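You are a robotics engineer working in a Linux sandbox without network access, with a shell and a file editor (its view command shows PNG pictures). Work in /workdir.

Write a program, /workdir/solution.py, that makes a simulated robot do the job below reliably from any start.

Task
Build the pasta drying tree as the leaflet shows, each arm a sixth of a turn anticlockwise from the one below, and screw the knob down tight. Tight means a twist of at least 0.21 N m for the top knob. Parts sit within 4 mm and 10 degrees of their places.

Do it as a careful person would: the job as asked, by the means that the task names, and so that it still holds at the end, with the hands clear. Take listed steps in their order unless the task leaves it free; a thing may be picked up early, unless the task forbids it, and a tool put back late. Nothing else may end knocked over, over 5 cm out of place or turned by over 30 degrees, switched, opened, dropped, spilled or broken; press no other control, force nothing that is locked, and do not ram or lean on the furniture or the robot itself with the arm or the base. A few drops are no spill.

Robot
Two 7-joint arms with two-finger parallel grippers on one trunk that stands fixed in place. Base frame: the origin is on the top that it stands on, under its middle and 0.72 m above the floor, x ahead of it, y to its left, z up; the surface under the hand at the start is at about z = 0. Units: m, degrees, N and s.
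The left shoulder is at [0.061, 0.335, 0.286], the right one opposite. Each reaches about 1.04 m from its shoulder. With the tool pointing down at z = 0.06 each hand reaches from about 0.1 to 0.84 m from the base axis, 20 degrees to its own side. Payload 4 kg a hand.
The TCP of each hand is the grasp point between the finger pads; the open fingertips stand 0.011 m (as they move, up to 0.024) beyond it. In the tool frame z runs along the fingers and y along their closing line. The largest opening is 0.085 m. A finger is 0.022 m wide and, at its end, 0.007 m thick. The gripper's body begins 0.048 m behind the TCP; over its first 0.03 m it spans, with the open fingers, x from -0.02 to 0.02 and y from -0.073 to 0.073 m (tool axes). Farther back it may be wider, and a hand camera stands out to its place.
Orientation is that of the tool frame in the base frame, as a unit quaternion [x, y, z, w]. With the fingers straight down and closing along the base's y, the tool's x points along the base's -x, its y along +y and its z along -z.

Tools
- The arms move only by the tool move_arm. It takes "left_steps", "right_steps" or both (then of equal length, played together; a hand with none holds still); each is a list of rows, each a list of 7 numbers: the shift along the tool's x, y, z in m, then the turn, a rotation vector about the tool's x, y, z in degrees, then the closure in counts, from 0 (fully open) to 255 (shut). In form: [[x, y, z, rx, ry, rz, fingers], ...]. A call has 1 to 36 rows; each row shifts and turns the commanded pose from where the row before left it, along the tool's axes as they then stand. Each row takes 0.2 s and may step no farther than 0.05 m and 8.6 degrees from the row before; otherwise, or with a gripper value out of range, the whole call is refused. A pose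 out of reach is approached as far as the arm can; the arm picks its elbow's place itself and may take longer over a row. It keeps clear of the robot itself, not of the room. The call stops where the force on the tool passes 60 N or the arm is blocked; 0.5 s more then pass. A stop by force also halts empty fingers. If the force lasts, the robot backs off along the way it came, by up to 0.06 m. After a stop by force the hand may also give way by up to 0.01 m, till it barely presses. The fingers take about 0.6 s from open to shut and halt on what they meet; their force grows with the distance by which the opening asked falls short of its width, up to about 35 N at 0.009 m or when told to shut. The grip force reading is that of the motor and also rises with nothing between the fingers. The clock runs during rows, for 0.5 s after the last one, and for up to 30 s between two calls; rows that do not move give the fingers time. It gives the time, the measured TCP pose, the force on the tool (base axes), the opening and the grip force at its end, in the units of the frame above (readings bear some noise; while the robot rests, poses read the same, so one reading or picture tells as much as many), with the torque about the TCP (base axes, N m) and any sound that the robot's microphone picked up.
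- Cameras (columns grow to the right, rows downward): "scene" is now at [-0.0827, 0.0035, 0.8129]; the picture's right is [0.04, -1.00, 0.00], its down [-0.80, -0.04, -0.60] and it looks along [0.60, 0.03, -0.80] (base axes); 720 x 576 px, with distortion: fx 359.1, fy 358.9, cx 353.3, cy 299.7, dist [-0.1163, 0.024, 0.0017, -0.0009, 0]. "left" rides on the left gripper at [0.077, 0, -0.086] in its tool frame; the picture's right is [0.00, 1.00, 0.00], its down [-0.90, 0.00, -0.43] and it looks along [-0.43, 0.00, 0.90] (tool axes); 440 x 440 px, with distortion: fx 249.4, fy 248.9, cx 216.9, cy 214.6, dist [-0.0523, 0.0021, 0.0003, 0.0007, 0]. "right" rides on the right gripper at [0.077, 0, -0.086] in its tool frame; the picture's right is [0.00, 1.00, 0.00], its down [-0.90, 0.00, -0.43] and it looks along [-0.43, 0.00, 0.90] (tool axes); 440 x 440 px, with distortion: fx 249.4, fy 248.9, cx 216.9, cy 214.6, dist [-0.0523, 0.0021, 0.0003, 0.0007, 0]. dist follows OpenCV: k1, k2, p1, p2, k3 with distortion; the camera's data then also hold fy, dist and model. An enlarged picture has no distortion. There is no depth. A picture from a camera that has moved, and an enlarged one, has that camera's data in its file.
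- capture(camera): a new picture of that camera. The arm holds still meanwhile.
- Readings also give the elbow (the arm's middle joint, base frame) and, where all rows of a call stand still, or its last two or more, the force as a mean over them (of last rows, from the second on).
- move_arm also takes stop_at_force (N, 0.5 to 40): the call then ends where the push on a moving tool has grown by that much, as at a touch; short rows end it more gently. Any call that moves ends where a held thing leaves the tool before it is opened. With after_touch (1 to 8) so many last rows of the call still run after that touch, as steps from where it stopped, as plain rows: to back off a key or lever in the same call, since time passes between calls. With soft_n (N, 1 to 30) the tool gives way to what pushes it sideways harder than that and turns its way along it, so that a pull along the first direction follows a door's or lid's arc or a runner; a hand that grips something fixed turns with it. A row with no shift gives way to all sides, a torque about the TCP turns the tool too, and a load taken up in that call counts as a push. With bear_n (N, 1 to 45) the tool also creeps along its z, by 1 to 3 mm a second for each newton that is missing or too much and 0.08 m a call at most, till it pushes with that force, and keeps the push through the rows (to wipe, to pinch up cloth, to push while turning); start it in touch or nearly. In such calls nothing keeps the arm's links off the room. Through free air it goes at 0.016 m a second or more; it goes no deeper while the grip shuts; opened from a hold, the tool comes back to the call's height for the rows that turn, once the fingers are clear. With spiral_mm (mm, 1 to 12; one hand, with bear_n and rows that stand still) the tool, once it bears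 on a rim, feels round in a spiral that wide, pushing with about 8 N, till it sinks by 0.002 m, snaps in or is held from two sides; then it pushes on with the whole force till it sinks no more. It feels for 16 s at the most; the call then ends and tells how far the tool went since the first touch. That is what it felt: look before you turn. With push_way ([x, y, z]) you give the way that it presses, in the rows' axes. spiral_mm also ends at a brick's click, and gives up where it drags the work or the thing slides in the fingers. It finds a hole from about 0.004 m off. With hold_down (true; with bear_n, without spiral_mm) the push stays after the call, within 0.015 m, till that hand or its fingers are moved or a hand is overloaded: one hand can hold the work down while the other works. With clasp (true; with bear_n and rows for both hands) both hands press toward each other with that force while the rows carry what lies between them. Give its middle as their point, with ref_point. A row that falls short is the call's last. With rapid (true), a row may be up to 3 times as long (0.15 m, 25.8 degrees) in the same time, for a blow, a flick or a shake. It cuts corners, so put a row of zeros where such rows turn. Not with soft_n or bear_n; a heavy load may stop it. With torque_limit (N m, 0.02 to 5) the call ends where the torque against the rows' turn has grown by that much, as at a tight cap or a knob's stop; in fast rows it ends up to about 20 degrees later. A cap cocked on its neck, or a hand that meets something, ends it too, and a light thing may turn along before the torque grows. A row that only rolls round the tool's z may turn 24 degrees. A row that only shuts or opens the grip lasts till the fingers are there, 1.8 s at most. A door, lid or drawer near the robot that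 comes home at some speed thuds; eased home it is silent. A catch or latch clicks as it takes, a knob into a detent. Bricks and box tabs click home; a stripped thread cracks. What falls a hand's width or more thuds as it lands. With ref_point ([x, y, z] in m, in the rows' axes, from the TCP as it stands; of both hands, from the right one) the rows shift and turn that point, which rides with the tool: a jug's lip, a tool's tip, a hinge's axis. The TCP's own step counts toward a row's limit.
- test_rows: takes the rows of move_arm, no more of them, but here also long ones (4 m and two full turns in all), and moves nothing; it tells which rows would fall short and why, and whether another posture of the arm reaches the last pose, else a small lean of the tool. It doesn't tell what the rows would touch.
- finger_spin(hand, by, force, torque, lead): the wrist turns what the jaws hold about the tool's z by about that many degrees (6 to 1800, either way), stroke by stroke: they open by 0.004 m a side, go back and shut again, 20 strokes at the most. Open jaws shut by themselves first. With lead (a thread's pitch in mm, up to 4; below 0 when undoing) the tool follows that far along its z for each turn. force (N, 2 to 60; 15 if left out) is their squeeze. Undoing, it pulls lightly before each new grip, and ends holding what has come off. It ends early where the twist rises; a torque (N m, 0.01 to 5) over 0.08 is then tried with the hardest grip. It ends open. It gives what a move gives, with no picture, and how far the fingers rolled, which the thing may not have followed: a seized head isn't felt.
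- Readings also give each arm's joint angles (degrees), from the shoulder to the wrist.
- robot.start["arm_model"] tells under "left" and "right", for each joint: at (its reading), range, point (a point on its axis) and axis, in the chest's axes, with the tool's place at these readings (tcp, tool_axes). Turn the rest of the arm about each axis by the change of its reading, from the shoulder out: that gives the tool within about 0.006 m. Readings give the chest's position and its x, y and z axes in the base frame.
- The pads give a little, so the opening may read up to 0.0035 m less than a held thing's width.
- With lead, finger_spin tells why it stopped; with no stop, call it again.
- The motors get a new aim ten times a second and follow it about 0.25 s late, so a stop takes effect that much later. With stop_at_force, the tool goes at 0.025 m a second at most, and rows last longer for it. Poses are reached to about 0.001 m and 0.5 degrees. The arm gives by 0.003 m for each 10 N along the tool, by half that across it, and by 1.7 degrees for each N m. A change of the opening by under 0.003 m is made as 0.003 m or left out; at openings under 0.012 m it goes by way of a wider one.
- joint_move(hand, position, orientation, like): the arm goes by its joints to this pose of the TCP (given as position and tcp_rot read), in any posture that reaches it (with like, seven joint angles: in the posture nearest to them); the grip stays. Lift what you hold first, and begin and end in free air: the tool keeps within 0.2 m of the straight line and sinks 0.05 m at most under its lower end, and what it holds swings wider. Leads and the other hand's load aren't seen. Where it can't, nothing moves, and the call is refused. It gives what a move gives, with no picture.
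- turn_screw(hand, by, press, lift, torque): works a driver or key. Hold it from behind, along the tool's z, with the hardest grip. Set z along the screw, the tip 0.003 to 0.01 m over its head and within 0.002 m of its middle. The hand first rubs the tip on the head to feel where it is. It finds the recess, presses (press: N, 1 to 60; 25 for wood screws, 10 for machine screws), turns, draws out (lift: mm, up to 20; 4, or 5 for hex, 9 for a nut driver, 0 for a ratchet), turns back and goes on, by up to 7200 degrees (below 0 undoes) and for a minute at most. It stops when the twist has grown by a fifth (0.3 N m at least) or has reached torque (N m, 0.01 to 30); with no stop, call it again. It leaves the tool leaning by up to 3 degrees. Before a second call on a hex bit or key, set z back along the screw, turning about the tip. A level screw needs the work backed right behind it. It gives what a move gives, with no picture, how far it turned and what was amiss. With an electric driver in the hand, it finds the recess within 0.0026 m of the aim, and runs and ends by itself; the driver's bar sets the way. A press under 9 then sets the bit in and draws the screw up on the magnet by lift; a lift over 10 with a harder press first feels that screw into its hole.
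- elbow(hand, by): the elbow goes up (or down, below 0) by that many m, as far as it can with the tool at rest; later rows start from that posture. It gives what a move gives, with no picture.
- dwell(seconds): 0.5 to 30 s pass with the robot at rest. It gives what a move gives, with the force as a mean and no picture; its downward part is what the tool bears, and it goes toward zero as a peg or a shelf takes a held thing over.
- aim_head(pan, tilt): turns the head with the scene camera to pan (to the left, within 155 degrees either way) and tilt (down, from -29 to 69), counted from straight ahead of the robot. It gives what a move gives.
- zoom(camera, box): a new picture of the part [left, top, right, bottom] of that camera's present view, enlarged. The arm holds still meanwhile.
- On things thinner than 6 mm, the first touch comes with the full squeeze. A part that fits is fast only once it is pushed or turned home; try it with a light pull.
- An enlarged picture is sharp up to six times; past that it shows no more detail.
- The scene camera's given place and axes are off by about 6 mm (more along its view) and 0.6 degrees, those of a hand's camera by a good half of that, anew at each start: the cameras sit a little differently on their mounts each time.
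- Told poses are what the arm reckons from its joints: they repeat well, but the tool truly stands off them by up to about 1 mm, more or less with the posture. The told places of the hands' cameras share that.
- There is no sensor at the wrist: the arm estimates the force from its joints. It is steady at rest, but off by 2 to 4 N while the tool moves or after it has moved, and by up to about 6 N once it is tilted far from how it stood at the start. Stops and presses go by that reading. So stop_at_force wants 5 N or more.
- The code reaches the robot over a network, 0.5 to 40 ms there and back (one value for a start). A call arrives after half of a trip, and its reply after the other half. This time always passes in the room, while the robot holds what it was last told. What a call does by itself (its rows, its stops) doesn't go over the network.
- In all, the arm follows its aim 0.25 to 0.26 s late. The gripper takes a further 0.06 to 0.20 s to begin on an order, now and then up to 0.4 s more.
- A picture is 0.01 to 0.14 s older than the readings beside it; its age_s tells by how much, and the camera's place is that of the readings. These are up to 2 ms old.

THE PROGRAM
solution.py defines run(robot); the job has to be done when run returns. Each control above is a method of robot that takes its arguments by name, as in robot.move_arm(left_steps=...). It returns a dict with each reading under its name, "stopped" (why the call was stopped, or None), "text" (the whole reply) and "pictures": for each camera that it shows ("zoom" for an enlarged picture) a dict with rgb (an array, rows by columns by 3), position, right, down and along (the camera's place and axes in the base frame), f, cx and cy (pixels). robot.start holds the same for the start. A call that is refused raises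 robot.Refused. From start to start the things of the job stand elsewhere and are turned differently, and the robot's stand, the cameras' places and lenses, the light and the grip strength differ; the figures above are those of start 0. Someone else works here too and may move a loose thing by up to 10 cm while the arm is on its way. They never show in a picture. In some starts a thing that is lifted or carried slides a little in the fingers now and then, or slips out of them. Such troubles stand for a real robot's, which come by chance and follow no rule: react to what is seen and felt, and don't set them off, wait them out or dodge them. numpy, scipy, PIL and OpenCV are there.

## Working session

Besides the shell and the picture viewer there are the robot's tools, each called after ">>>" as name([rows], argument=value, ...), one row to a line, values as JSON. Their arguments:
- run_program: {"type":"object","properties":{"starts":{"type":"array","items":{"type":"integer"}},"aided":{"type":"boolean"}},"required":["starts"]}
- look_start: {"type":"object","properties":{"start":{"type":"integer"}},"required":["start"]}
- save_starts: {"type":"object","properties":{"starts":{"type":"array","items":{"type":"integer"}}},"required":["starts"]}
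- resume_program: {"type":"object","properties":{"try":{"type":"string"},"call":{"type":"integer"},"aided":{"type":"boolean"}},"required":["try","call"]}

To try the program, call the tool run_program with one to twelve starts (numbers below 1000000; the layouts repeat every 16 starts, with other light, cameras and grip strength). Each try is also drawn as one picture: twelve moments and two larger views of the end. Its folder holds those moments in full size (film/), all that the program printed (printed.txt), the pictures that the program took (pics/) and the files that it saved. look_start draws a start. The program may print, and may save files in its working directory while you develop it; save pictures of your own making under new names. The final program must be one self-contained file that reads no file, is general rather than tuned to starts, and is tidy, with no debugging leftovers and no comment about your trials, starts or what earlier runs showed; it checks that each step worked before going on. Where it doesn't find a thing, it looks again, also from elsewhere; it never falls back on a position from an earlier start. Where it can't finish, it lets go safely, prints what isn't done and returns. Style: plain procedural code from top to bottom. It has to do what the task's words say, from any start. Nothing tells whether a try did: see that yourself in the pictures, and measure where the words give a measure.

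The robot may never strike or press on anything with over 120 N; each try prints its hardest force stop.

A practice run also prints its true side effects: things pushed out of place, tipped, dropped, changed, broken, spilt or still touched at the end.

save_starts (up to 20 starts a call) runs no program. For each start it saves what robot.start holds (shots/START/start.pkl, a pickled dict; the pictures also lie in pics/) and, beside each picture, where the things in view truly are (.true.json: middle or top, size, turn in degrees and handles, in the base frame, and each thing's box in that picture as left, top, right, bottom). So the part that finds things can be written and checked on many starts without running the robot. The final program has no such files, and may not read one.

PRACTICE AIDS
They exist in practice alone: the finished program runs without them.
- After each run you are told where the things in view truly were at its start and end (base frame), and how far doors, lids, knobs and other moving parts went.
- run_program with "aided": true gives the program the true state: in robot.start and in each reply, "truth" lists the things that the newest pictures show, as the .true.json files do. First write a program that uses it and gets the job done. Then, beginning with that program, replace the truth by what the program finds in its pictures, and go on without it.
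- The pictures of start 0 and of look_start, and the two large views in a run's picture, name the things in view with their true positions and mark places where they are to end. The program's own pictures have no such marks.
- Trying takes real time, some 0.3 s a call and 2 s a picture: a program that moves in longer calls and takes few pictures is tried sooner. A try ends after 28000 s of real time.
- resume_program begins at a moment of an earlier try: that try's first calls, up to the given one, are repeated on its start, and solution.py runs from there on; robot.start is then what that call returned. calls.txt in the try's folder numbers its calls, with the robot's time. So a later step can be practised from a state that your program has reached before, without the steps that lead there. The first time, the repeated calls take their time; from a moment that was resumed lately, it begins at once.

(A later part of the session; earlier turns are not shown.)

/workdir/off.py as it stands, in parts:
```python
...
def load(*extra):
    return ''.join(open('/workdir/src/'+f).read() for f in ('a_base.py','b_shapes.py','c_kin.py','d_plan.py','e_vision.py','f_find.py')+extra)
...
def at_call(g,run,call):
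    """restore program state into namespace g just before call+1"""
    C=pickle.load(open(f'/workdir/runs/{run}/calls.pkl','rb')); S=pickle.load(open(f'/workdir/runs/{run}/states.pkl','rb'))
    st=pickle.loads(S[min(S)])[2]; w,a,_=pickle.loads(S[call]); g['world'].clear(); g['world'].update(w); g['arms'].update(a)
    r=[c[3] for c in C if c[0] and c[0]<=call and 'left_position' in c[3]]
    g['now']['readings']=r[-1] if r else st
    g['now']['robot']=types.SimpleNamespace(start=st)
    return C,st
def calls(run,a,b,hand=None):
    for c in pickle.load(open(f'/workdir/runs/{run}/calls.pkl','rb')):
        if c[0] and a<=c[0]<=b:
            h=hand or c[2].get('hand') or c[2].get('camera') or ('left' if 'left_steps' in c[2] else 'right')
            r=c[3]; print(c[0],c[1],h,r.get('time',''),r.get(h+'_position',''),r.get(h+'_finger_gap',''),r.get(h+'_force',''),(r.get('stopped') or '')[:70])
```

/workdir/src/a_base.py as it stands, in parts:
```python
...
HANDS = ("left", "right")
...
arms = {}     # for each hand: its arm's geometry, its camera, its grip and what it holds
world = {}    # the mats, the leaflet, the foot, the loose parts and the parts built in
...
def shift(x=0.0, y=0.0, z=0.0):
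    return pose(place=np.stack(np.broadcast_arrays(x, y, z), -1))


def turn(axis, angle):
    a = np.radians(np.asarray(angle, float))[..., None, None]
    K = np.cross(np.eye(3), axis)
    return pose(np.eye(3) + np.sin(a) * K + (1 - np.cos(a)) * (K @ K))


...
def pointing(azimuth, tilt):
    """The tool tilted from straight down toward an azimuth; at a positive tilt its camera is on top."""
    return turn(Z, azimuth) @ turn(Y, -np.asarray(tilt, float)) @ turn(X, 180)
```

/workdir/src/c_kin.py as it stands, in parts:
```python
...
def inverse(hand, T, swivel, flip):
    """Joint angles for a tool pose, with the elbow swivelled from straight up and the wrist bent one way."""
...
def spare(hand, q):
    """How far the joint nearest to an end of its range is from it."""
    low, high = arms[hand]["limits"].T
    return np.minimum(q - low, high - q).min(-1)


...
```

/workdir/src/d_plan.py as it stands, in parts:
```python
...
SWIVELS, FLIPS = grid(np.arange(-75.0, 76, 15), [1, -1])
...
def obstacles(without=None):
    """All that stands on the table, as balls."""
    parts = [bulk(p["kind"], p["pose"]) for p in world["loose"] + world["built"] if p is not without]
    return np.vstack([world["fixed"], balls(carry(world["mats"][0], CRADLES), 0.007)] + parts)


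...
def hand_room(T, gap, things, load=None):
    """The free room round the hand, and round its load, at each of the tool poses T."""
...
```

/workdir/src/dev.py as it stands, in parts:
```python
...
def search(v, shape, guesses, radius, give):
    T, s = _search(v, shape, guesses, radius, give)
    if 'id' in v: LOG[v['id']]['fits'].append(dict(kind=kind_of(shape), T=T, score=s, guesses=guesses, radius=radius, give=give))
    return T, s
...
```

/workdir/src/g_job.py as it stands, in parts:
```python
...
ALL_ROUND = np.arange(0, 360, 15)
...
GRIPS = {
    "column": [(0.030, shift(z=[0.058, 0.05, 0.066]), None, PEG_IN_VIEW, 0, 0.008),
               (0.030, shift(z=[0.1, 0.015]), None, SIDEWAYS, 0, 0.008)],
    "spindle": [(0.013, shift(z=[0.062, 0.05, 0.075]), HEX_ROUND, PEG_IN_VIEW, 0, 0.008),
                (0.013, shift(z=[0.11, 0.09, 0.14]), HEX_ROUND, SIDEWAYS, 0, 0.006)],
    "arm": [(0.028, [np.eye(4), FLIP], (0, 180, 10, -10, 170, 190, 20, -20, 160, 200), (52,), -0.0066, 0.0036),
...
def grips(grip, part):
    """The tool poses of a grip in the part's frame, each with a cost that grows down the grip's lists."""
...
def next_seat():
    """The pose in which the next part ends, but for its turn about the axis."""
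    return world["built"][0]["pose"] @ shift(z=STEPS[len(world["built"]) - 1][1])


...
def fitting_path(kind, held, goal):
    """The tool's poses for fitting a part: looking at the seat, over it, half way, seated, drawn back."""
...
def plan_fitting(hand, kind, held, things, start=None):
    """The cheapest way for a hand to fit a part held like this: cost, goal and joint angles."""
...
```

>>> run_program(starts=[34,35,36,37,38,39,44,45])

```text
start 34: the program ran to its end; ended at 936 s after 513 calls; force stops 0; side effects: none; picture: runs/019_start34/film.png
truly, at the start (base frame, m): pasta tree foot middle [0.52, 0.159, 0.027], turned 89.0 degrees; wooden column middle [0.53, 0.346, 0.023], turned 90.0 degrees; hex spindle middle [0.524, 0.415, 0.022], turned 90.0 degrees; drying arm middle [0.564, -0.299, 0.015], turned -180.0 degrees; spacer ring middle [0.656, 0.507, 0.015], turned -152.0 degrees; drying arm middle [0.53, -0.257, 0.015], turned 0.0 degrees; spacer ring middle [0.666, 0.566, 0.012], turned 141.0 degrees; drying arm middle [0.564, -0.213, 0.015], turned -180.0 degrees; spacer ring middle [0.369, 0.579, 0.007], turned 55.0 degrees; drying arm middle [0.53, -0.171, 0.015], turned 0.0 degrees; spacer ring middle [0.658, 0.306, 0.012], turned -93.0 degrees; drying arm middle [0.564, -0.127, 0.015], turned -180.0 degrees; spacer ring middle [0.534, 0.301, 0.011], turned 23.0 degrees; drying arm middle [0.53, -0.085, 0.015], turned 0.0 degrees; top knob middle [0.563, 0.587, 0.019], turned -112.0 degrees; spindle board middle [0.525, 0.44, 0.012], turned 90.0 degrees
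truly, at the end (base frame, m): pasta tree foot middle [0.52, 0.159, 0.027], turned 89.0 degrees; wooden column middle [0.52, 0.158, 0.098], turned -148.0 degrees; hex spindle middle [0.52, 0.158, 0.243], turned 150.0 degrees; drying arm middle [0.455, 0.125, 0.319], turned -153.0 degrees; spacer ring middle [0.52, 0.159, 0.249], turned 156.0 degrees; drying arm middle [0.46, 0.2, 0.291], turned 145.0 degrees; spacer ring middle [0.52, 0.158, 0.277], turned 149.0 degrees; drying arm middle [0.524, 0.231, 0.263], turned 87.0 degrees; spacer ring middle [0.52, 0.158, 0.305], turned 22.0 degrees; drying arm middle [0.584, 0.194, 0.235], turned 29.0 degrees; spacer ring middle [0.52, 0.158, 0.221], turned -42.0 degrees; drying arm middle [0.582, 0.121, 0.207], turned -31.0 degrees; spacer ring middle [0.52, 0.159, 0.193], turned 29.0 degrees; drying arm middle [0.521, 0.085, 0.179], turned -89.0 degrees; top knob middle [0.52, 0.158, 0.345], turned 153.0 degrees; arm board middle [0.547, -0.192, 0.004], turned 90.0 degrees
Setback: the ring has shifted in the fingers.
The tree is built and its knob is tight.

start 35: the program ran to its end; ended at 743 s after 523 calls; force stops 0; side effects: none; picture: runs/019_start35/film.png
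truly, at the start (base frame, m): pasta tree foot middle [0.594, 0.072, 0.027], turned 3.0 degrees; wooden column middle [0.516, 0.346, 0.023], turned 80.0 degrees; hex spindle middle [0.524, 0.415, 0.022], turned 80.0 degrees; drying arm middle [0.493, -0.335, 0.015], turned -175.0 degrees; spacer ring middle [0.492, 0.47, 0.015], turned -51.0 degrees; drying arm middle [0.528, -0.247, 0.015], turned 1.0 degrees; spacer ring middle [0.667, 0.388, 0.013], turned 28.0 degrees; drying arm middle [0.675, -0.282, 0.007], turned -90.0 degrees; spacer ring middle [0.563, 0.511, 0.015], turned 10.0 degrees; drying arm middle [0.502, -0.197, 0.015], turned 2.0 degrees; spacer ring middle [0.628, 0.329, 0.015], turned -118.0 degrees; drying arm middle [0.534, -0.153, 0.015], turned -178.0 degrees; spacer ring middle [0.68, 0.432, 0.011], turned 62.0 degrees; drying arm middle [0.499, -0.111, 0.015], turned 2.0 degrees; top knob middle [0.516, 0.563, 0.027], turned -138.0 degrees; pasta tree leaflet middle [0.213, 0.032, 0.133], turned 93.0 degrees
truly, at the end (base frame, m): pasta tree foot middle [0.594, 0.072, 0.027], turned 3.0 degrees; wooden column middle [0.594, 0.072, 0.098], turned -177.0 degrees; hex spindle middle [0.594, 0.072, 0.243], turned -178.0 degrees; drying arm middle [0.554, 0.133, 0.316], turned 123.0 degrees; spacer ring middle [0.594, 0.071, 0.277], turned -104.0 degrees; drying arm middle [0.627, 0.137, 0.287], turned 63.0 degrees; spacer ring middle [0.593, 0.072, 0.221], turned -42.0 degrees; drying arm middle [0.634, 0.011, 0.232], turned -57.0 degrees; spacer ring middle [0.594, 0.072, 0.306], turned -53.0 degrees; drying arm middle [0.667, 0.075, 0.26], turned 2.0 degrees; spacer ring middle [0.593, 0.073, 0.193], turned -105.0 degrees; drying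 arm middle [0.521, 0.068, 0.178], turned -177.0 degrees; spacer ring middle [0.593, 0.073, 0.249], turned -6.0 degrees; drying arm middle [0.561, 0.007, 0.205], turned -117.0 degrees; top knob middle [0.516, 0.564, 0.027], turned -138.0 degrees; spindle board middle [0.529, 0.441, 0.012], turned 80.0 degrees
Setback: no knob is within reach.
Setback: no knob is within reach.
Setback: no knob is within reach.
Setback: no knob is within reach.
Setback: no knob is within reach.
Setback: no knob is within reach.
Setback: no knob is within reach.
Setback: no knob is within reach.
Setback: no knob is within reach.
Not done, because no knob is within reach. Still to fit: knob. The knob is not tight.

start 36: the program ran to its end; ended at 775 s after 408 calls; force stops 0; side effects: none; picture: runs/019_start36/film.png
truly, at the start (base frame, m): pasta tree foot middle [0.475, 0.113, 0.027], turned 103.0 degrees; wooden column middle [0.484, 0.308, 0.023], turned 92.0 degrees; hex spindle middle [0.477, 0.376, 0.022], turned 92.0 degrees; drying arm middle [0.487, -0.369, 0.015], turned 176.0 degrees; spacer ring middle [0.366, 0.243, 0.007], turned 109.0 degrees; drying arm middle [0.456, -0.323, 0.015], turned -4.0 degrees; spacer ring middle [0.598, 0.44, 0.015], turned 35.0 degrees; drying arm middle [0.493, -0.283, 0.015], turned 176.0 degrees; spacer ring middle [0.614, 0.531, 0.012], turned 32.0 degrees; drying arm middle [0.462, -0.237, 0.015], turned -4.0 degrees; spacer ring middle [0.62, 0.273, 0.011], turned 60.0 degrees; drying arm middle [0.499, -0.197, 0.015], turned 176.0 degrees; spacer ring middle [0.597, 0.321, 0.015], turned 118.0 degrees; drying arm middle [0.468, -0.152, 0.015], turned -4.0 degrees; top knob middle [0.418, 0.491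, 0.027], turned -64.0 degrees; arm board middle [0.478, -0.26, 0.004], turned 86.0 degrees
truly, at the end (base frame, m): pasta tree foot middle [0.475, 0.113, 0.027], turned 103.0 degrees; wooden column middle [0.475, 0.113, 0.098], turned 160.0 degrees; hex spindle middle [0.475, 0.113, 0.243], turned 165.0 degrees; drying arm middle [0.42, 0.065, 0.319], turned -139.0 degrees; spacer ring middle [0.476, 0.113, 0.193], turned 116.0 degrees; drying arm middle [0.407, 0.139, 0.291], turned 159.0 degrees; spacer ring middle [0.475, 0.113, 0.277], turned -5.0 degrees; drying arm middle [0.459, 0.184, 0.263], turned 102.0 degrees; spacer ring middle [0.475, 0.113, 0.305], turned -45.0 degrees; drying arm middle [0.528, 0.164, 0.235], turned 44.0 degrees; spacer ring middle [0.475, 0.113, 0.221], turned 29.0 degrees; drying arm middle [0.546, 0.095, 0.207], turned -15.0 degrees; spacer ring middle [0.475, 0.113, 0.249], turned 96.0 degrees; drying arm middle [0.494, 0.043, 0.179], turned -75.0 degrees; top knob middle [0.475, 0.113, 0.345], turned 106.0 degrees; arm board middle [0.478, -0.26, 0.004], turned 86.0 degrees
Setback: the fingers did not close on the arm.
The tree is built and its knob is tight.

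start 37: the program ran to its end; ended at 849 s after 434 calls; force stops 0; side effects: none; picture: runs/019_start37/film.png
truly, at the start (base frame, m): pasta tree foot middle [0.541, 0.078, 0.027], turned 165.0 degrees; wooden column middle [0.479, 0.311, 0.023], turned 87.0 degrees; hex spindle middle [0.478, 0.38, 0.022], turned 87.0 degrees; drying arm middle [0.492, -0.348, 0.015], turned 180.0 degrees; spacer ring middle [0.605, 0.313, 0.015], turned 170.0 degrees; drying arm middle [0.458, -0.305, 0.015], turned 0.0 degrees; spacer ring middle [0.334, 0.416, 0.012], turned 61.0 degrees; drying arm middle [0.492, -0.262, 0.015], turned 180.0 degrees; spacer ring middle [0.524, 0.243, 0.007], turned 6.0 degrees; drying arm middle [0.458, -0.219, 0.015], turned 0.0 degrees; spacer ring middle [0.372, 0.294, 0.015], turned -12.0 degrees; drying arm middle [0.625, -0.126, 0.012], turned 74.0 degrees; spacer ring middle [0.581, 0.248, 0.007], turned 73.0 degrees; drying arm middle [0.458, -0.133, 0.015], turned 0.0 degrees; top knob middle [0.592, 0.501, 0.027], turned -57.0 degrees; spindle board middle [0.48, 0.405, 0.012], turned 87.0 degrees
truly, at the end (base frame, m): pasta tree foot middle [0.541, 0.078, 0.027], turned 165.0 degrees; wooden column middle [0.541, 0.078, 0.098], turned 163.0 degrees; hex spindle middle [0.541, 0.078, 0.243], turned -131.0 degrees; drying arm middle [0.47, 0.098, 0.291], turned 164.0 degrees; spacer ring middle [0.541, 0.078, 0.249], turned 138.0 degrees; drying arm middle [0.52, 0.148, 0.263], turned 106.0 degrees; spacer ring middle [0.541, 0.078, 0.305], turned -81.0 degrees; drying arm middle [0.489, 0.026, 0.319], turned -135.0 degrees; spacer ring middle [0.541, 0.078, 0.193], turned 4.0 degrees;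 drying arm middle [0.59, 0.132, 0.235], turned 47.0 degrees; spacer ring middle [0.541, 0.078, 0.277], turned 2.0 degrees; drying arm middle [0.612, 0.061, 0.207], turned -14.0 degrees; spacer ring middle [0.54, 0.078, 0.221], turned 70.0 degrees; drying arm middle [0.564, 0.009, 0.179], turned -71.0 degrees; top knob middle [0.541, 0.078, 0.345], turned -177.0 degrees; arm board middle [0.475, -0.24, 0.004], turned 90.0 degrees
Setback: the arm is not where it was.
Setback: no clear way for the arm.
The tree is built and its knob is tight.

start 38: the program ran to its end; ended at 1025 s after 585 calls; force stops 0; side effects: none; picture: runs/019_start38/film.png
truly, at the start (base frame, m): pasta tree foot middle [0.465, 0.028, 0.027], turned 80.0 degrees; wooden column middle [0.499, 0.19, 0.023], turned 88.0 degrees; hex spindle middle [0.497, 0.259, 0.022], turned 88.0 degrees; drying arm middle [0.57, -0.48, 0.014], turned -174.0 degrees; spacer ring middle [0.328, 0.147, 0.007], turned 95.0 degrees; drying arm middle [0.336, -0.48, 0.013], turned 165.0 degrees; spacer ring middle [0.632, 0.263, 0.015], turned -130.0 degrees; drying arm middle [0.483, -0.381, 0.015], turned -180.0 degrees; spacer ring middle [0.464, 0.399, 0.015], turned -110.0 degrees; drying arm middle [0.449, -0.338, 0.015], turned 0.0 degrees; spacer ring middle [0.589, 0.42, 0.011], turned 148.0 degrees; drying arm middle [0.598, -0.235, 0.013], turned 93.0 degrees; spacer ring middle [0.598, 0.196, 0.015], turned 5.0 degrees; drying arm middle [0.449, -0.252, 0.015], turned 0.0 degrees; top knob middle [0.338, 0.324, 0.015], turned 88.0 degrees; arm board middle [0.466, -0.359, 0.004], turned 90.0 degrees
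truly, at the end (base frame, m): pasta tree foot middle [0.465, 0.028, 0.027], turned 80.0 degrees; wooden column middle [0.465, 0.028, 0.098], turned 18.0 degrees; hex spindle middle [0.465, 0.028, 0.243], turned -159.0 degrees; drying arm middle [0.395, 0.008, 0.291], turned -164.0 degrees; spacer ring middle [0.465, 0.028, 0.193], turned 126.0 degrees; drying arm middle [0.449, -0.043, 0.319], turned -103.0 degrees; spacer ring middle [0.466, 0.028, 0.305], turned -165.0 degrees; drying arm middle [0.411, 0.078, 0.263], turned 137.0 degrees; spacer ring middle [0.465, 0.029, 0.249], turned -149.0 degrees; drying arm middle [0.478, 0.1, 0.235], turned 80.0 degrees; spacer ring middle [0.465, 0.028, 0.277], turned 85.0 degrees; drying arm middle [0.533, 0.054, 0.207], turned 20.0 degrees; spacer ring middle [0.465, 0.028, 0.221], turned -4.0 degrees; drying arm middle [0.522, -0.017, 0.179], turned -39.0 degrees; top knob middle [0.465, 0.028, 0.345], turned -174.0 degrees; arm board middle [0.466, -0.359, 0.004], turned 90.0 degrees
Setback: no ring is to be found.
The tree is built and its knob is tight.

start 39: the program ran to its end; ended at 1201 s after 703 calls; force stops 0; side effects: none; picture: runs/019_start39/film.png
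truly, at the start (base frame, m): pasta tree foot middle [0.544, 0.091, 0.027], turned 173.0 degrees; wooden column middle [0.499, 0.305, 0.023], turned 93.0 degrees; hex spindle middle [0.49, 0.374, 0.022], turned 93.0 degrees; drying arm middle [0.51, -0.345, 0.015], turned -177.0 degrees; spacer ring middle [0.402, 0.247, 0.007], turned 35.0 degrees; drying arm middle [0.474, -0.304, 0.015], turned 3.0 degrees; spacer ring middle [0.635, 0.479, 0.011], turned -18.0 degrees; drying arm middle [0.506, -0.259, 0.015], turned -177.0 degrees; spacer ring middle [0.375, 0.306, 0.015], turned -125.0 degrees; drying arm middle [0.47, -0.218, 0.015], turned 3.0 degrees; spacer ring middle [0.324, 0.531, 0.007], turned 177.0 degrees; drying arm middle [0.622, -0.187, 0.014], turned -95.0 degrees; spacer ring middle [0.368, 0.441, 0.015], turned -14.0 degrees; drying arm middle [0.466, -0.132, 0.015], turned 3.0 degrees; top knob middle [0.444, 0.525, 0.027], turned -2.0 degrees; spindle board middle [0.49, 0.399, 0.012], turned 93.0 degrees
truly, at the end (base frame, m): pasta tree foot middle [0.544, 0.091, 0.027], turned 173.0 degrees; wooden column middle [0.544, 0.091, 0.098], turned 177.0 degrees; hex spindle middle [0.544, 0.091, 0.243], turned 175.0 degrees; drying arm middle [0.472, 0.103, 0.291], turned 171.0 degrees; spacer ring middle [0.544, 0.091, 0.193], turned -4.0 degrees; drying arm middle [0.516, 0.159, 0.263], turned 113.0 degrees; spacer ring middle [0.544, 0.091, 0.277], turned -67.0 degrees; drying arm middle [0.585, 0.151, 0.235], turned 55.0 degrees; spacer ring middle [0.544, 0.091, 0.221], turned -100.0 degrees; drying arm middle [0.499, 0.034, 0.319], turned -128.0 degrees; spacer ring middle [0.544, 0.091, 0.305], turned 132.0 degrees; drying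 arm middle [0.576, 0.026, 0.179], turned -64.0 degrees; spacer ring middle [0.544, 0.091, 0.249], turned -70.0 degrees; drying arm middle [0.616, 0.087, 0.207], turned -4.0 degrees; top knob middle [0.544, 0.091, 0.345], turned -151.0 degrees; spindle board middle [0.49, 0.396, 0.012], turned 93.0 degrees
Setback: a move was stopped (stopped in row 3 (right hand): the held thing left the tool; the commanded pose is now the measured one).
The tree is built and its knob is tight.

start 44: the program ran to its end; ended at 2317 s after 1413 calls; force stops 0; side effects: pt arm5 on the floor; picture: runs/019_start44/film.png
truly, at the start (base frame, m): pasta tree foot middle [0.576, 0.109, 0.027], turned -1.0 degrees; wooden column middle [0.545, 0.349, 0.023], turned 88.0 degrees; hex spindle middle [0.543, 0.418, 0.022], turned 88.0 degrees; drying arm middle [0.562, -0.298, 0.015], turned 180.0 degrees; spacer ring middle [0.681, 0.362, 0.015], turned -168.0 degrees; drying arm middle [0.528, -0.255, 0.015], turned 0.0 degrees; drying arm middle [0.562, -0.212, 0.015], turned 180.0 degrees; spacer ring middle [0.468, 0.569, 0.015], turned 95.0 degrees; drying arm middle [0.529, -0.169, 0.015], turned 0.0 degrees; spacer ring middle [0.618, 0.545, 0.015], turned 180.0 degrees; drying arm middle [0.563, -0.126, 0.015], turned 180.0 degrees; spacer ring middle [0.428, 0.475, 0.015], turned 80.0 degrees; drying arm middle [0.529, -0.083, 0.015], turned 0.0 degrees; top knob middle [0.388, 0.218, 0.015], turned -77.0 degrees; arm board middle [0.546, -0.191, 0.004], turned 90.0 degrees; pasta tree leaflet middle [0.184, 0.031, 0.133], turned 97.0 degrees
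truly, at the end (base frame, m): pasta tree foot middle [0.576, 0.109, 0.027], turned -1.0 degrees; wooden column middle [0.576, 0.109, 0.098], turned 179.0 degrees; hex spindle middle [0.576, 0.109, 0.243], turned 179.0 degrees; drying arm middle [0.613, 0.171, 0.287], turned 59.0 degrees; spacer ring middle [0.576, 0.11, 0.193], turned 155.0 degrees; drying arm middle [0.648, 0.108, 0.258], turned -1.0 degrees; spacer ring middle [0.575, 0.109, 0.249], turned 164.0 degrees; drying arm middle [0.611, 0.045, 0.231], turned -61.0 degrees; spacer ring middle [0.575, 0.108, 0.306], turned 67.0 degrees; drying arm middle [0.539, 0.046, 0.206], turned -120.0 degrees; spacer ring middle [0.576, 0.109, 0.278], turned 135.0 degrees; drying arm middle [0.502, 0.109, 0.179], turned 180.0 degrees; spacer ring middle [0.576, 0.11, 0.221], turned 70.0 degrees; drying arm middle [0.63, 0.102, -0.709], turned -107.0 degrees; top knob middle [0.388, 0.218, 0.015], turned -77.0 degrees; arm board middle [0.546, -0.191, 0.004], turned 90.0 degrees
Setback: a move was stopped (stopped (right hand): the held thing left the tool; the commanded pose is now the measured one).
Setback: the arm is not where it was.
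Setback: no arm is to be found.
Setback: no arm is to be found.
Setback: no arm is to be found.
Setback: no arm is within reach.
Setback: no arm is within reach.
Setback: no arm is to be found.
Setback: no arm is within reach.
Setback: no arm is to be found.
Setback: no arm is within reach.
Not done, because no arm is within reach. Still to fit: arm, knob. The knob is not tight.

start 45: the program ran to its end; ended at 1329 s after 759 calls; force stops 0; side effects: none; picture: runs/019_start45/film.png
truly, at the start (base frame, m): pasta tree foot middle [0.274, 0.267, 0.027], turned -109.0 degrees; wooden column middle [0.247, 0.481, 0.023], turned 95.0 degrees; hex spindle middle [0.236, 0.549, 0.022], turned 95.0 degrees; drying arm middle [0.19, -0.224, 0.007], turned 177.0 degrees; spacer ring middle [0.253, 0.619, 0.015], turned -139.0 degrees; drying arm middle [0.354, -0.131, 0.014], turned -3.0 degrees; spacer ring middle [0.372, 0.687, 0.012], turned -71.0 degrees; drying arm middle [0.265, -0.076, 0.015], turned -178.0 degrees; spacer ring middle [0.377, 0.616, 0.013], turned 162.0 degrees; drying arm middle [0.229, -0.034, 0.015], turned 2.0 degrees; drying arm middle [0.261, 0.01, 0.015], turned -178.0 degrees; spacer ring middle [0.091, 0.63, 0.015], turned 124.0 degrees; drying arm middle [0.226, 0.052, 0.015], turned 2.0 degrees; top knob middle [0.027, 0.707, 0.019], turned -144.0 degrees; arm board middle [0.247, -0.055, 0.004], turned 92.0 degrees; spindle board middle [0.235, 0.574, 0.012], turned 95.0 degrees
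truly, at the end (base frame, m): pasta tree foot middle [0.274, 0.267, 0.027], turned -109.0 degrees; wooden column middle [0.274, 0.267, 0.098], turned 128.0 degrees; hex spindle middle [0.274, 0.267, 0.243], turned 133.0 degrees; drying arm middle [0.249, 0.198, 0.319], turned -110.0 degrees; spacer ring middle [0.274, 0.267, 0.221], turned 130.0 degrees; drying arm middle [0.201, 0.256, 0.291], turned -172.0 degrees; spacer ring middle [0.274, 0.267, 0.305], turned -169.0 degrees; drying arm middle [0.226, 0.323, 0.263], turned 130.0 degrees; spacer ring middle [0.274, 0.267, 0.249], turned 77.0 degrees; drying arm middle [0.296, 0.337, 0.235], turned 72.0 degrees; spacer ring middle [0.273, 0.267, 0.193], turned -51.0 degrees; drying arm middle [0.345, 0.283, 0.207], turned 12.0 degrees; spacer ring middle [0.274, 0.267, 0.277], turned 68.0 degrees; drying arm middle [0.324, 0.215, 0.179], turned -46.0 degrees; top knob middle [0.274, 0.267, 0.345], turned 20.0 degrees; spindle board middle [0.234, 0.575, 0.012], turned 95.0 degrees
Setback: the ring is not where it was.
Setback: no ring is within reach.
The tree is built and its knob is tight.
```

```bash
cd /workdir; grep -B8 -A14 -m1 'STOP' runs/019_start44/trace.txt | cut -c1-150; echo ...; grep -v identify runs/019_start44/trace.txt | grep -A30 -m1 'not where it was' | cut -c1-130 | head -24; echo; grep -B5 -A12 -m1 'STOP' runs/019_start39/trace.txt | cut -c1-150; grep -h SOUND runs/019*/trace.txt | head -5
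```

```text
[81 93] check_load #43 left 0.82 [-15.4   9.1  66. ] lean 102.1 head 148.1
[81 93] sight_seat #43 spindle tip 0.87 moved [-0.2  0.3  0. ] lean 0.0 head -0.0 aim 0.1
[84 96] lower left rest 0.6 gap 0.0136 F [-1.1, 0.1, 2.7] 
[87 99] look_on_tree #44 spindle 0.81 [ 0.5 -0.1  0.6] lean 0.3 head -0.3
[87 99] add_next_part === 2 spindle cpu 36
[90 103] identify #45 0.76 arm [456.  -82.4  15. ] lean 0.0 head -0.2
[93 107] close_on right arm grip 1 gap 0.0100 toolz [ 0.  0. -1.] F [-0.1, 0.5, 0.8]
[97 112] SOUND heard: thud []
[97 112] STOP joint_move stopped (right hand): the held thing left the tool; the commanded pose is now the measured one
[97 114] !! travel a move was stopped (stopped (right hand): the held thing left the tool; the commanded pose is now the measured one)
[98 114] SOUND heard: thud []
[100 119] hover right [ 0.61 -0.17  0.  ]
[102 119] identify #47 0.73 arm [ 455.9 -169.1   15. ] lean 0.0 head -0.1
[103 119] identify #48 0.77 arm [ 636.  -126.7   15. ] lean 0.0 head 179.8
[104 119] identify #49 0.73 arm [ 455.6 -255.2   15. ] lean 0.0 head -0.2
[105 119] identify #50 0.75 arm [ 635.8 -212.8   15. ] lean 0.0 head 179.7
[106 119] identify #51 0.00 None 
[107 119] identify #52 0.00 None 
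[108 119] identify #53 0.00 None 
[109 119] identify #54 0.72 arm [ 635.4 -299.1   15. ] lean 0.0 head 179.7
[110 119] identify #55 0.50 arm [ 456.  -169.6   15.7] lean 3.0 head 168.0
[111 119] identify #56 0.50 arm [ 635.6 -212.8   15.7] lean 3.0 head 7.4
[114 141] hover right [ 0.54 -0.05  0.  ]
...
[315 470] !! pick the arm is not where it was
[317 475] hover right [ 0.47 -0.3   0.  ]
[327 490] hover right [ 0.62 -0.33  0.  ]
[340 514] hover right [ 0.5  -0.05  0.  ]
[348 526] hover right [ 0.22 -0.29  0.  ]
[356 538] hover right [ 0.7  -0.09  0.  ]
[365 553] hover left [ 0.06 -0.09  0.  ]
[373 565] hover left [0.34 0.15 0.  ]
[384 584] hover right [ 0.02 -0.45  0.  ]
[389 592] hover left [0.62 0.19 0.  ]
[404 620] hover left [0.02 0.19 0.  ]
[417 644] hover left [0.46 0.39 0.  ]
[425 658] hover left [0.18 0.39 0.  ]
[433 670] hover left [0.7  0.47 0.  ]
[441 682] hover left [0.54 0.63 0.  ]
[449 695] hover left [0.26 0.63 0.  ]
[457 707] hover left [0.02 0.71 0.  ]
[463 707] survey done
[471 728] close_on right arm grip 1 gap 0.0100 toolz [ 0.  0. -1.] F [0.0, -0.8, 0.7]
[481 746] check_load #198 right 0.77 [100.5   1.   21.7] lean 179.3 head -179.8
[484 751] close_on left arm grip 0 gap 0.0276 toolz [ 0.49 -0.81 -0.31] F [-2.1, 0.1, 1.2]
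[487 754] check_load #199 left 0.77 [ 12.2  -3.8 -19.2] lean 52.2 head 161.0
[487 754] hand_over done
[494 770] check_load #200 left 0.81 [12.5  3.8 18.8] lean 128.1 head -161.2

[330 450] look_on_tree #146 ring 0.54 None
[332 451] look_on_tree #147 ring 0.72 [0.3 1.  0.9] lean 6.1 head 0.2
[332 451] add_next_part === 6 ring cpu 116
[335 456] identify #148 0.71 arm [ 396.5 -221.5   15. ] lean 0.0 head 2.7
[338 460] close_on right arm grip 1 gap 0.0099 toolz [ 0. -0. -1.] F [-0.3, -1.5, -0.2]
[339 460] STOP move_arm stopped in row 3 (right hand): the held thing left the tool; the commanded pose is now the measured one
[339 461] !! settle a move was stopped (stopped in row 3 (right hand): the held thing left the tool; the commanded pose is now the measured one)
[342 467] hover right [ 0.5  -0.22  0.  ]
[344 467] identify #150 0.71 arm [ 400.2 -307.9   15. ] lean 0.0 head 2.7
[345 467] identify #151 0.79 arm [ 578.1 -256.5   15. ] lean 0.0 head -177.4
[346 467] identify #152 0.73 arm [ 412.7 -216.7   15. ] lean 0.0 head 1.6
[347 467] identify #153 0.76 arm [ 582.2 -342.9   18.7] lean 17.7 head -177.6
[348 467] identify #154 0.30 ring [ 405.6 -107.5   13.8] lean 105.3 head 3.7
[349 467] identify #155 0.00 None 
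[350 467] identify #156 0.00 None 
[351 467] identify #157 0.00 None 
[352 467] identify #158 0.00 None 
[354 480] hover right [ 0.5  -0.22  0.  ]
[97 112] SOUND heard: thud []
[98 114] SOUND heard: thud []
```

View /workdir/runs/019_start44/film.png

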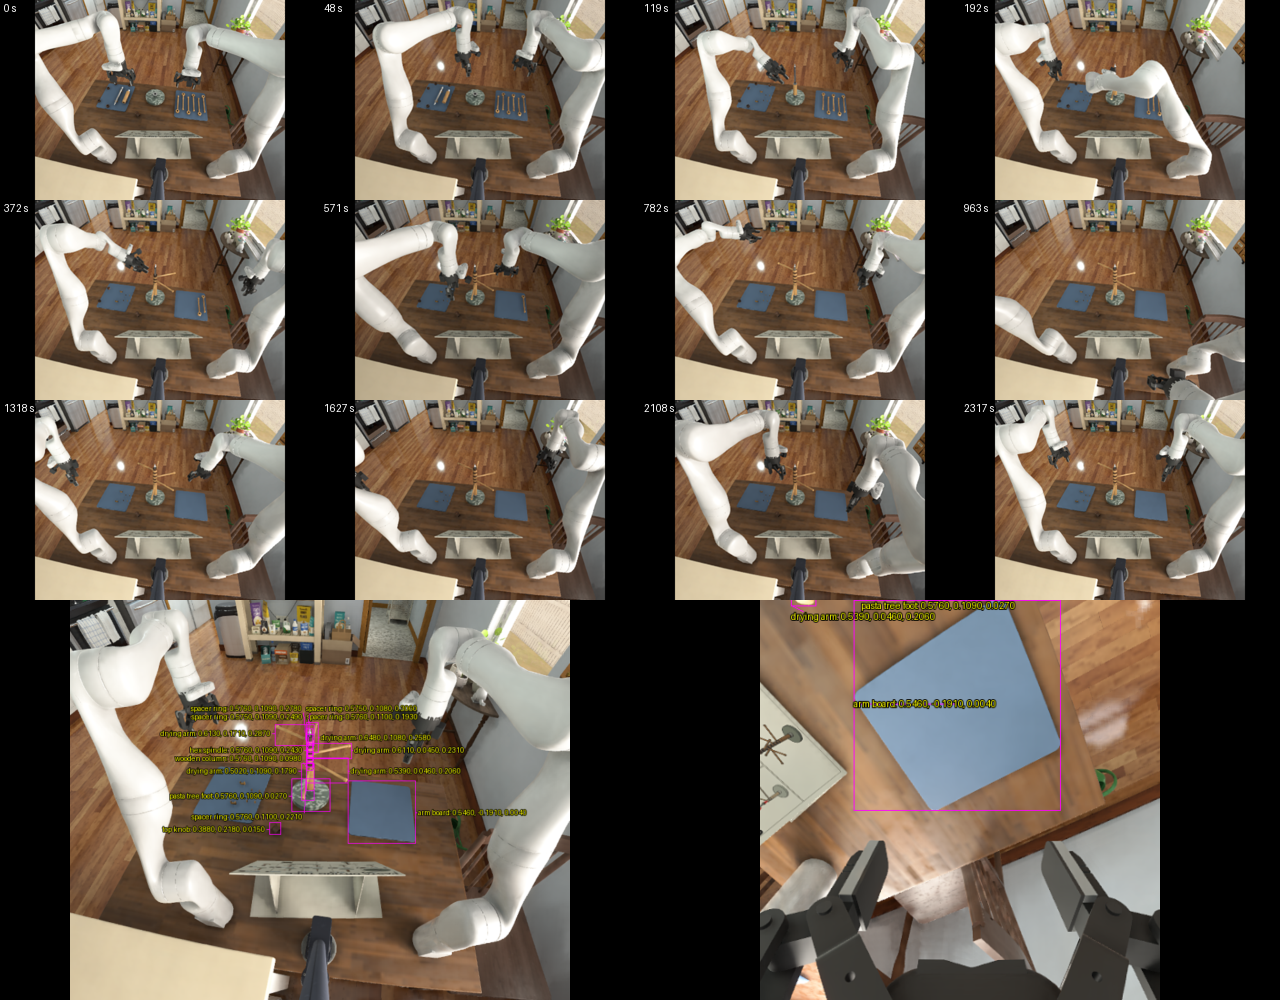

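```bash
cd /workdir && cat > tmp/q1.py <<'EOF'
import sys,re; sys.path.insert(0,'/workdir')
from off import *
exec(load('g_job.py','h_top.py'))
np.set_printoptions(precision=2,suppress=True,linewidth=200)
calls('019_start44',92,99)
for c in pickle.load(open('runs/019_start44/calls.pkl','rb')):
    if c[0] and 94<=c[0]<=97: print(c[0],c[2].get('position'),np.round(Rotation.from_quat(c[3]['right_tcp_rot']).as_matrix()[:,2],2),c[3]['right_grip_force'],[ (k,c[3][k]) for k in c[3] if 'hear' in k or 'sound' in k])
calls('019_start39',337,341)
C,st=at_call(globals(),'019_start44',94); print(world['middle'])
for run in glob.glob('runs/019*'):
    C=pickle.load(open(run+'/calls.pkl','rb')); S=pickle.load(open(run+'/states.pkl','rb')); t=0; last=0; zs=[]; xs=[]
    for c in C:
        if c[0] and 'time' in c[3]:
            w,a,_=pickle.loads(S[c[0]-1])
            for h in HANDS:
                if a.get(h,{}).get('load') and c[1]!='finger_spin':
                    t+=c[3]['time']-last
                    if c[1]=='joint_move' and c[2]['hand']==h: p=np.array(c[3][h+'_position']); xs.append(p-w['middle'])
            last=c[3]['time']
    xs=np.array(xs); print(run,'held s',round(t),'x range',xs[:,0].min().round(2),xs[:,0].max().round(2),'y',xs[:,1].min().round(2),xs[:,1].max().round(2),'z max',xs[:,2].max().round(2),np.median(xs[:,2]).round(2))
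EOF
python3 tmp/q1.py; grep -v identify runs/019_start35/trace.txt | tail -12 | cut -c1-120 | head -5; grep 'identify.*knob' runs/019_start35/trace.txt | tail -2
```

```text
92 move_arm right 106.0 [0.5563, -0.083, 0.0349] 0.0268 [-0.1, 0.4, -0.2] 
93 move_arm right 107.1 [0.5565, -0.0831, 0.0352] 0.01 [-0.1, 0.5, 0.8] 
94 move_arm right 108.3 [0.5564, -0.0833, 0.1252] 0.01 [0.4, 0.7, -1.5] 
95 joint_move right 110.5 [0.6102, -0.1699, 0.2575] 0.0096 [-0.2, 0.3, 0.4] 
96 move_arm left 111.6 [0.5801, 0.1958, 0.2465] 0.0444 [-0.8, -0.4, 0.6] 
97 joint_move left 113.7 [0.5106, 0.1733, 0.2687] 0.0444 [-1.0, -1.1, 0.2] stopped (right hand): the held thing left the tool; the commanded pose
98 move_arm right 114.4 [0.6101, -0.1699, 0.2573] 0.0 [0.3, 0.4, 0.7] 
99 move_arm right 116.3 [0.6101, -0.1699, 0.2572] 0.0848 [0.3, 0.4, 0.7] 
94 None [ 0. -0. -1.] 41.1 []
95 [0.6104037061933615, -0.16976701855565246, 0.2574680857114846] [ 0.14  0.34 -0.93] 41.2 []
96 None [ 0.14  0.34 -0.93] 40.4 []
97 [0.4819110045295899, 0.18471417621375064, 0.2929761533218326] [ 0.14  0.34 -0.93] 33.1 [('heard', 'thud')]
337 move_arm right 459.1 [0.4963, -0.216, 0.0355] 0.0255 [-1.1, -2.7, 0.0] 
338 move_arm right 460.1 [0.4965, -0.2162, 0.0357] 0.0099 [-0.3, -1.5, -0.2] 
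339 move_arm right 461.2 [0.4961, -0.2165, 0.1263] 0.0 [0.7, -2.4, 0.0] stopped in row 3 (right hand): the held thing left the tool; the comma
340 move_arm right 462.7 [0.4953, -0.2166, 0.1262] 0.0 [0.7, -3.1, 0.3] 
341 move_arm right 464.3 [0.4954, -0.2166, 0.1263] 0.0851 [0.6, -3.1, 0.3] 
[0.54 0.13 0.  ]
runs/019_start44 held s 306 x range -0.25 0.25 y -0.52 0.3 z max 0.79 0.38
runs/019_start45 held s 442 x range -0.08 0.48 y -0.4 0.43 z max 0.66 0.3
runs/019_start37 held s 423 x range -0.27 0.34 y -0.4 0.35 z max 0.84 0.38
runs/019_start36 held s 317 x range -0.11 0.35 y -0.43 0.31 z max 0.93 0.38
runs/019_start39 held s 484 x range -0.14 0.34 y -0.42 0.43 z max 0.79 0.38
runs/019_start35 held s 401 x range -0.09 0.39 y -0.45 0.55 z max 0.77 0.38
runs/019_start38 held s 405 x range -0.14 0.37 y -0.48 0.52 z max 0.83 0.38
runs/019_start34 held s 458 x range -0.25 0.23 y -0.46 0.57 z max 0.75 0.38
[500 714] survey done
[500 714] !! pick no knob is within reach
[502 724] hover left [0.52 0.56 0.  ]
[507 724] survey done
[507 724] !! pick no knob is within reach
[520 740] identify #182 0.26 knob [567.9 180.6   6. ] lean 28.7 head 40.5
[522 740] identify #184 0.85 knob [514.7 563.4   8. ] lean 0.0 head 121.7
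```

```bash
cd /workdir && cat > slides.py <<'EOF'
import sys,re; sys.path.insert(0,'/workdir')
from off import *
exec(load('g_job.py','h_top.py'))
np.set_printoptions(precision=1,suppress=True,linewidth=200)
for run in sorted(sum([glob.glob('runs/'+a+'*') for a in sys.argv[1:]],[])):
    if not glob.glob(run+'/calls.pkl'): continue
    C=[c for c in pickle.load(open(run+'/calls.pkl','rb')) if c[0]]; S=pickle.load(open(run+'/states.pkl','rb'))
    prev={h:None for h in HANDS}; t=0; t0={}; n=0
    for c in C[:-1]:
        t=c[3].get('time',t)
        w,a,_=pickle.loads(S[c[0]])
        if 'left the tool' in (c[3].get('stopped') or ''):
            h='left' if '(left' in c[3]['stopped'] else 'right'
            if prev[h]: print(run[5:],c[0],'OUT',prev[h]['kind'],'gap %.4f'%prev[h]['gap'],'after %.0f s'%(t-t0[h]),c[3][h+'_position'],'off',(np.array(c[3][h+'_position'])-w['middle'])*100)
        for h in HANDS:
            l=a.get(h,{}).get('load')
            if l and not prev[h]: t0[h]=t; n+=1
            if l and prev[h] and l['kind']==prev[h]['kind']:
                A,B=prev[h]['held'],l['held']; k=l['kind']
                d=(B-A)[:3,3]*1000; ang=np.degrees(np.arccos(min(1,abs(A[:3,2]@B[:3,2]))))
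                if norm(d)>2.8 or ang>6: print(run[5:],c[0],'slide',k,'gap %.4f'%l['gap'],d,'%.0f deg'%ang,'after %.0f s'%(t-t0[h]))
            prev[h]=l
    print(run[5:],n,'holds')
EOF
python3 slides.py 018_start3[23] 019
```

```text
018_start32 289 slide ring gap 0.0231 [ 0.5 -0.1  3. ] 2 deg after 1 s
018_start32 378 slide arm gap 0.0100 [-3.  -0.  -1.4] 0 deg after 2 s
018_start32 20 holds
018_start33 137 slide ring gap 0.0232 [-3.1  0.2 -2.1] 2 deg after 2 s
018_start33 139 slide ring gap 0.0232 [ 1.8  0.2 -1.3] 20 deg after 4 s
018_start33 150 slide ring gap 0.0232 [-1.   0.9 -2.4] 11 deg after 25 s
018_start33 156 slide ring gap 0.0248 [ 2.3 -0.7 -1.1] 10 deg after 2 s
018_start33 363 slide ring gap 0.0243 [ 0.4 -0.6 -0.5] 18 deg after 2 s
018_start33 371 slide ring gap 0.0243 [-1.   0.1  0.4] 7 deg after 18 s
018_start33 20 holds
019_start34 236 slide ring gap 0.0248 [-5.3 -0.2 -6.6] 6 deg after 8 s
019_start34 246 slide ring gap 0.0232 [-0.7  0.2 -1.1] 6 deg after 28 s
019_start34 253 slide ring gap 0.0244 [-1.3  0.6  1.7] 15 deg after 2 s
019_start34 265 slide ring gap 0.0244 [-0.3 -0.4 -2. ] 8 deg after 30 s
019_start34 411 slide arm gap 0.0100 [ 0.3 -1.6  2.4] 0 deg after 25 s
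019_start34 22 holds
019_start35 212 slide arm gap 0.0276 [-2.2 -1.8 -0.9] 0 deg after 28 s
019_start35 317 slide ring gap 0.0248 [-1.4  0.1  2.5] 3 deg after 1 s
019_start35 340 slide arm gap 0.0100 [-0.7  2.2 -4.3] 0 deg after 8 s
019_start35 18 holds
019_start36 17 holds
019_start37 18 holds
019_start38 378 slide ring gap 0.0244 [-2.3 -0.1 -3.1] 1 deg after 11 s
019_start38 450 slide ring gap 0.0232 [-1.4 -0.4 -3.4] 1 deg after 1 s
019_start38 454 slide ring gap 0.0232 [-0.4 -0.1 -3. ] 2 deg after 7 s
019_start38 20 holds
019_start39 339 OUT arm gap 0.0099 after 1 s [0.4961, -0.2165, 0.1263] off [  1.2 -30.   12.6]
019_start39 443 slide arm gap 0.0276 [-0.9 -0.3 -0.3] 6 deg after 21 s
019_start39 464 slide ring gap 0.0232 [ 0.1 -0.3  3. ] 2 deg after 1 s
019_start39 555 slide arm gap 0.0281 [-1.1 -0.3  2.8] 2 deg after 3 s
019_start39 23 holds
019_start44 97 OUT arm gap 0.0100 after 7 s [0.61, -0.17, 0.2571] off [  7.4 -30.2  25.7]
019_start44 16 holds
019_start45 109 slide spindle gap 0.0128 [ 3.1 -0.4 -0.3] 1 deg after 8 s
019_start45 20 holds
```

```bash
cd /workdir && cat > tmp/q1.py <<'EOF'
import sys,re; sys.path.insert(0,'/workdir')
from off import *
exec(load('g_job.py','h_top.py'))
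np.set_printoptions(precision=3,suppress=True,linewidth=200)
C,st=at_call(globals(),'019_start35',507)
world['setbacks']=0
part=[p for p in world['loose'] if p['kind']=='knob'][0]
grip=GRIPS['knob'][0]; poses,_=grips(grip,part['pose'])
for h in HANDS:
    held=inv(poses[0]); goals=next_seat()@turn(Z,ALL_ROUND); P=fitting_path('knob',held,goals)
    q=inverse(h,P[:,None],SWIVELS[:,None],FLIPS[:,None]); print(h,P[0,:,2,3],'elbow',q[:,0,:,3].min(0),q[:,0,:,3].max(0), spare(h,q).min(-1).max())
    print(hand_room(P[0],.041,obstacles(part)))
    print(plan_fitting(h,'knob',held,obstacles(part))[0])
print(arms['left']['points'][:,2],arms['left']['tool'][2,3])
for n in range(16):
    T=json.load(open(glob.glob(f'shots/{n}/pics/*scene.true.json')[0])); T=T if isinstance(T,list) else T.get('things',T)
    f=[t for t in T if 'foot' in t['name']]
    if f:
        p=np.array(f[0]['middle'][:2]); print(n,p,[round(norm(p-[.061,s*.335]),3) for s in (1,-1)],end=' | ')
EOF
python3 tmp/q1.py | sed 's/np.float64//g'
```

```text
Traceback (most recent call last):
  File "/workdir/tmp/q1.py", line 7, in <module>
    part=[p for p in world['loose'] if p['kind']=='knob'][0]
         ~~~~~~~~~~~~~~~~~~~~~~~~~~~~~~~~~~~~~~~~~~~~~~~~^^^
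IndexError: list index out of range
```

```bash
cd /workdir && sed -i "s/^part=.*/part=dict(kind='knob',pose=shift(.515,.563,.008))/" tmp/q1.py && python3 tmp/q1.py | sed 's/np.float64//g'
```

```text
left [0.389 0.381 0.371 0.36  0.395] elbow [ 0.    25.581 29.512 32.928 18.99 ] [39.222 25.581 29.512 32.928 18.99 ] 2.614504443373278
[0.036 0.022 0.016 0.012 0.033]
inf
right [0.389 0.381 0.371 0.36  0.395] elbow [0. 0. 0. 0. 0.] [0. 0. 0. 0. 0.] -5.157251467267017
[0.036 0.022 0.016 0.012 0.033]
inf
[0.157 0.286 0.496 0.707 0.915 1.021 1.188] 1.3302904684414547Traceback (most recent call last):
  File "/workdir/tmp/q1.py", line 19, in <module>
    p=np.array(f[0]['middle'][:2]); print(n,p,[round(norm(p-[.061,s*.335]),3) for s in (1,-1)],end=' | ')
               ~~~~^^^^^^^^^^
KeyError: 'middle'
```

```bash
cd /workdir && cat > tmp/q1.py <<'EOF'
import sys,re; sys.path.insert(0,'/workdir')
from off import *
exec(load('g_job.py','h_top.py'))
np.set_printoptions(precision=3,suppress=True,linewidth=200)
C,st=at_call(globals(),'019_start35',507)
T=json.load(open(glob.glob(f'shots/0/pics/*scene.true.json')[0])); print(str(T)[:300])
for n in range(16):
    for fn in glob.glob(f'shots/{n}/pics/*.true.json'):
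        m=re.search(r'foot".{0,80}?\[\s*([-\d.]+),\s*([-\d.]+)',open(fn).read(),re.S)
        if m:
            p=np.array([float(m[1]),float(m[2])]); print(n,p,[round(norm(p-[.061,s*.335]),3) for s in (1,-1)],end=' | '); break
print()
for z in (.353,.36,.381,.389,.395):
    print(z,[ (d,int(spare('left',inverse('left',shift(.061+d,.335,z)@pointing(np.arange(0,360,30),0),np.array(0.),1)).max())) for d in (.56,.58,.6,.61,.62,.63,.64)])
EOF
python3 tmp/q1.py | sed 's/np.float64//g'
```

```text
{'time_s': 0.0, 'things': [{'name': 'pasta tree foot', 'centre': [0.594, 0.147, 0.027], 'size': [0.16, 0.16, 0.053], 'yaw': 100.0, 'tilt': 0, 'foot_top_z': [0.0, 0.053], 'box': [288, 253, 343, 300]}, {'name': 'wooden column', 'centre': [0.504, 0.311, 0.023], 'size': [0.03, 0.03, 0.141], 'yaw': 90.0,
0 [0.594 0.147] [(0.565), (0.719)] | 1 [0.45  0.075] [(0.468), (0.565)] | 2 [0.52  0.158] [(0.492), (0.674)] | 3 [0.594 0.073] [(0.594), (0.671)] | 4 [0.475 0.113] [(0.47), (0.61)] | 5 [0.541 0.078] [(0.544), (0.633)] | 6 [0.465 0.028] [(0.507), (0.543)] | 7 [0.544 0.091] [(0.541), (0.644)] | 8 [0.534 0.076] [(0.539), (0.627)] | 9 [ 0.534 -0.041] [(0.604), (0.557)] | 10 [0.577 0.098] [(0.568), (0.674)] | 11 [ 0.491 -0.023] [(0.56), (0.531)] | 12 [0.576 0.109] [(0.562), (0.68)] | 13 [0.274 0.267] [(0.224), (0.639)] | 14 [0.59  0.147] [(0.561), (0.716)] | 15 [0.456 0.115] [(0.452), (0.599)] | 
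0.353 [(0.56, 20), (0.58, 16), (0.6, 12), (0.61, 9), (0.62, 5), (0.63, -2), (0.64, -3)]
0.36 [(0.56, 18), (0.58, 15), (0.6, 10), (0.61, 7), (0.62, 3), (0.63, -4), (0.64, -3)]
0.381 [(0.56, 14), (0.58, 10), (0.6, 4), (0.61, -1), (0.62, -6), (0.63, -5), (0.64, -5)]
0.389 [(0.56, 12), (0.58, 8), (0.6, 0), (0.61, -7), (0.62, -6), (0.63, -6), (0.64, -5)]
0.395 [(0.56, 10), (0.58, 6), (0.6, -2), (0.61, -7), (0.62, -6), (0.63, -6), (0.64, -6)]
```

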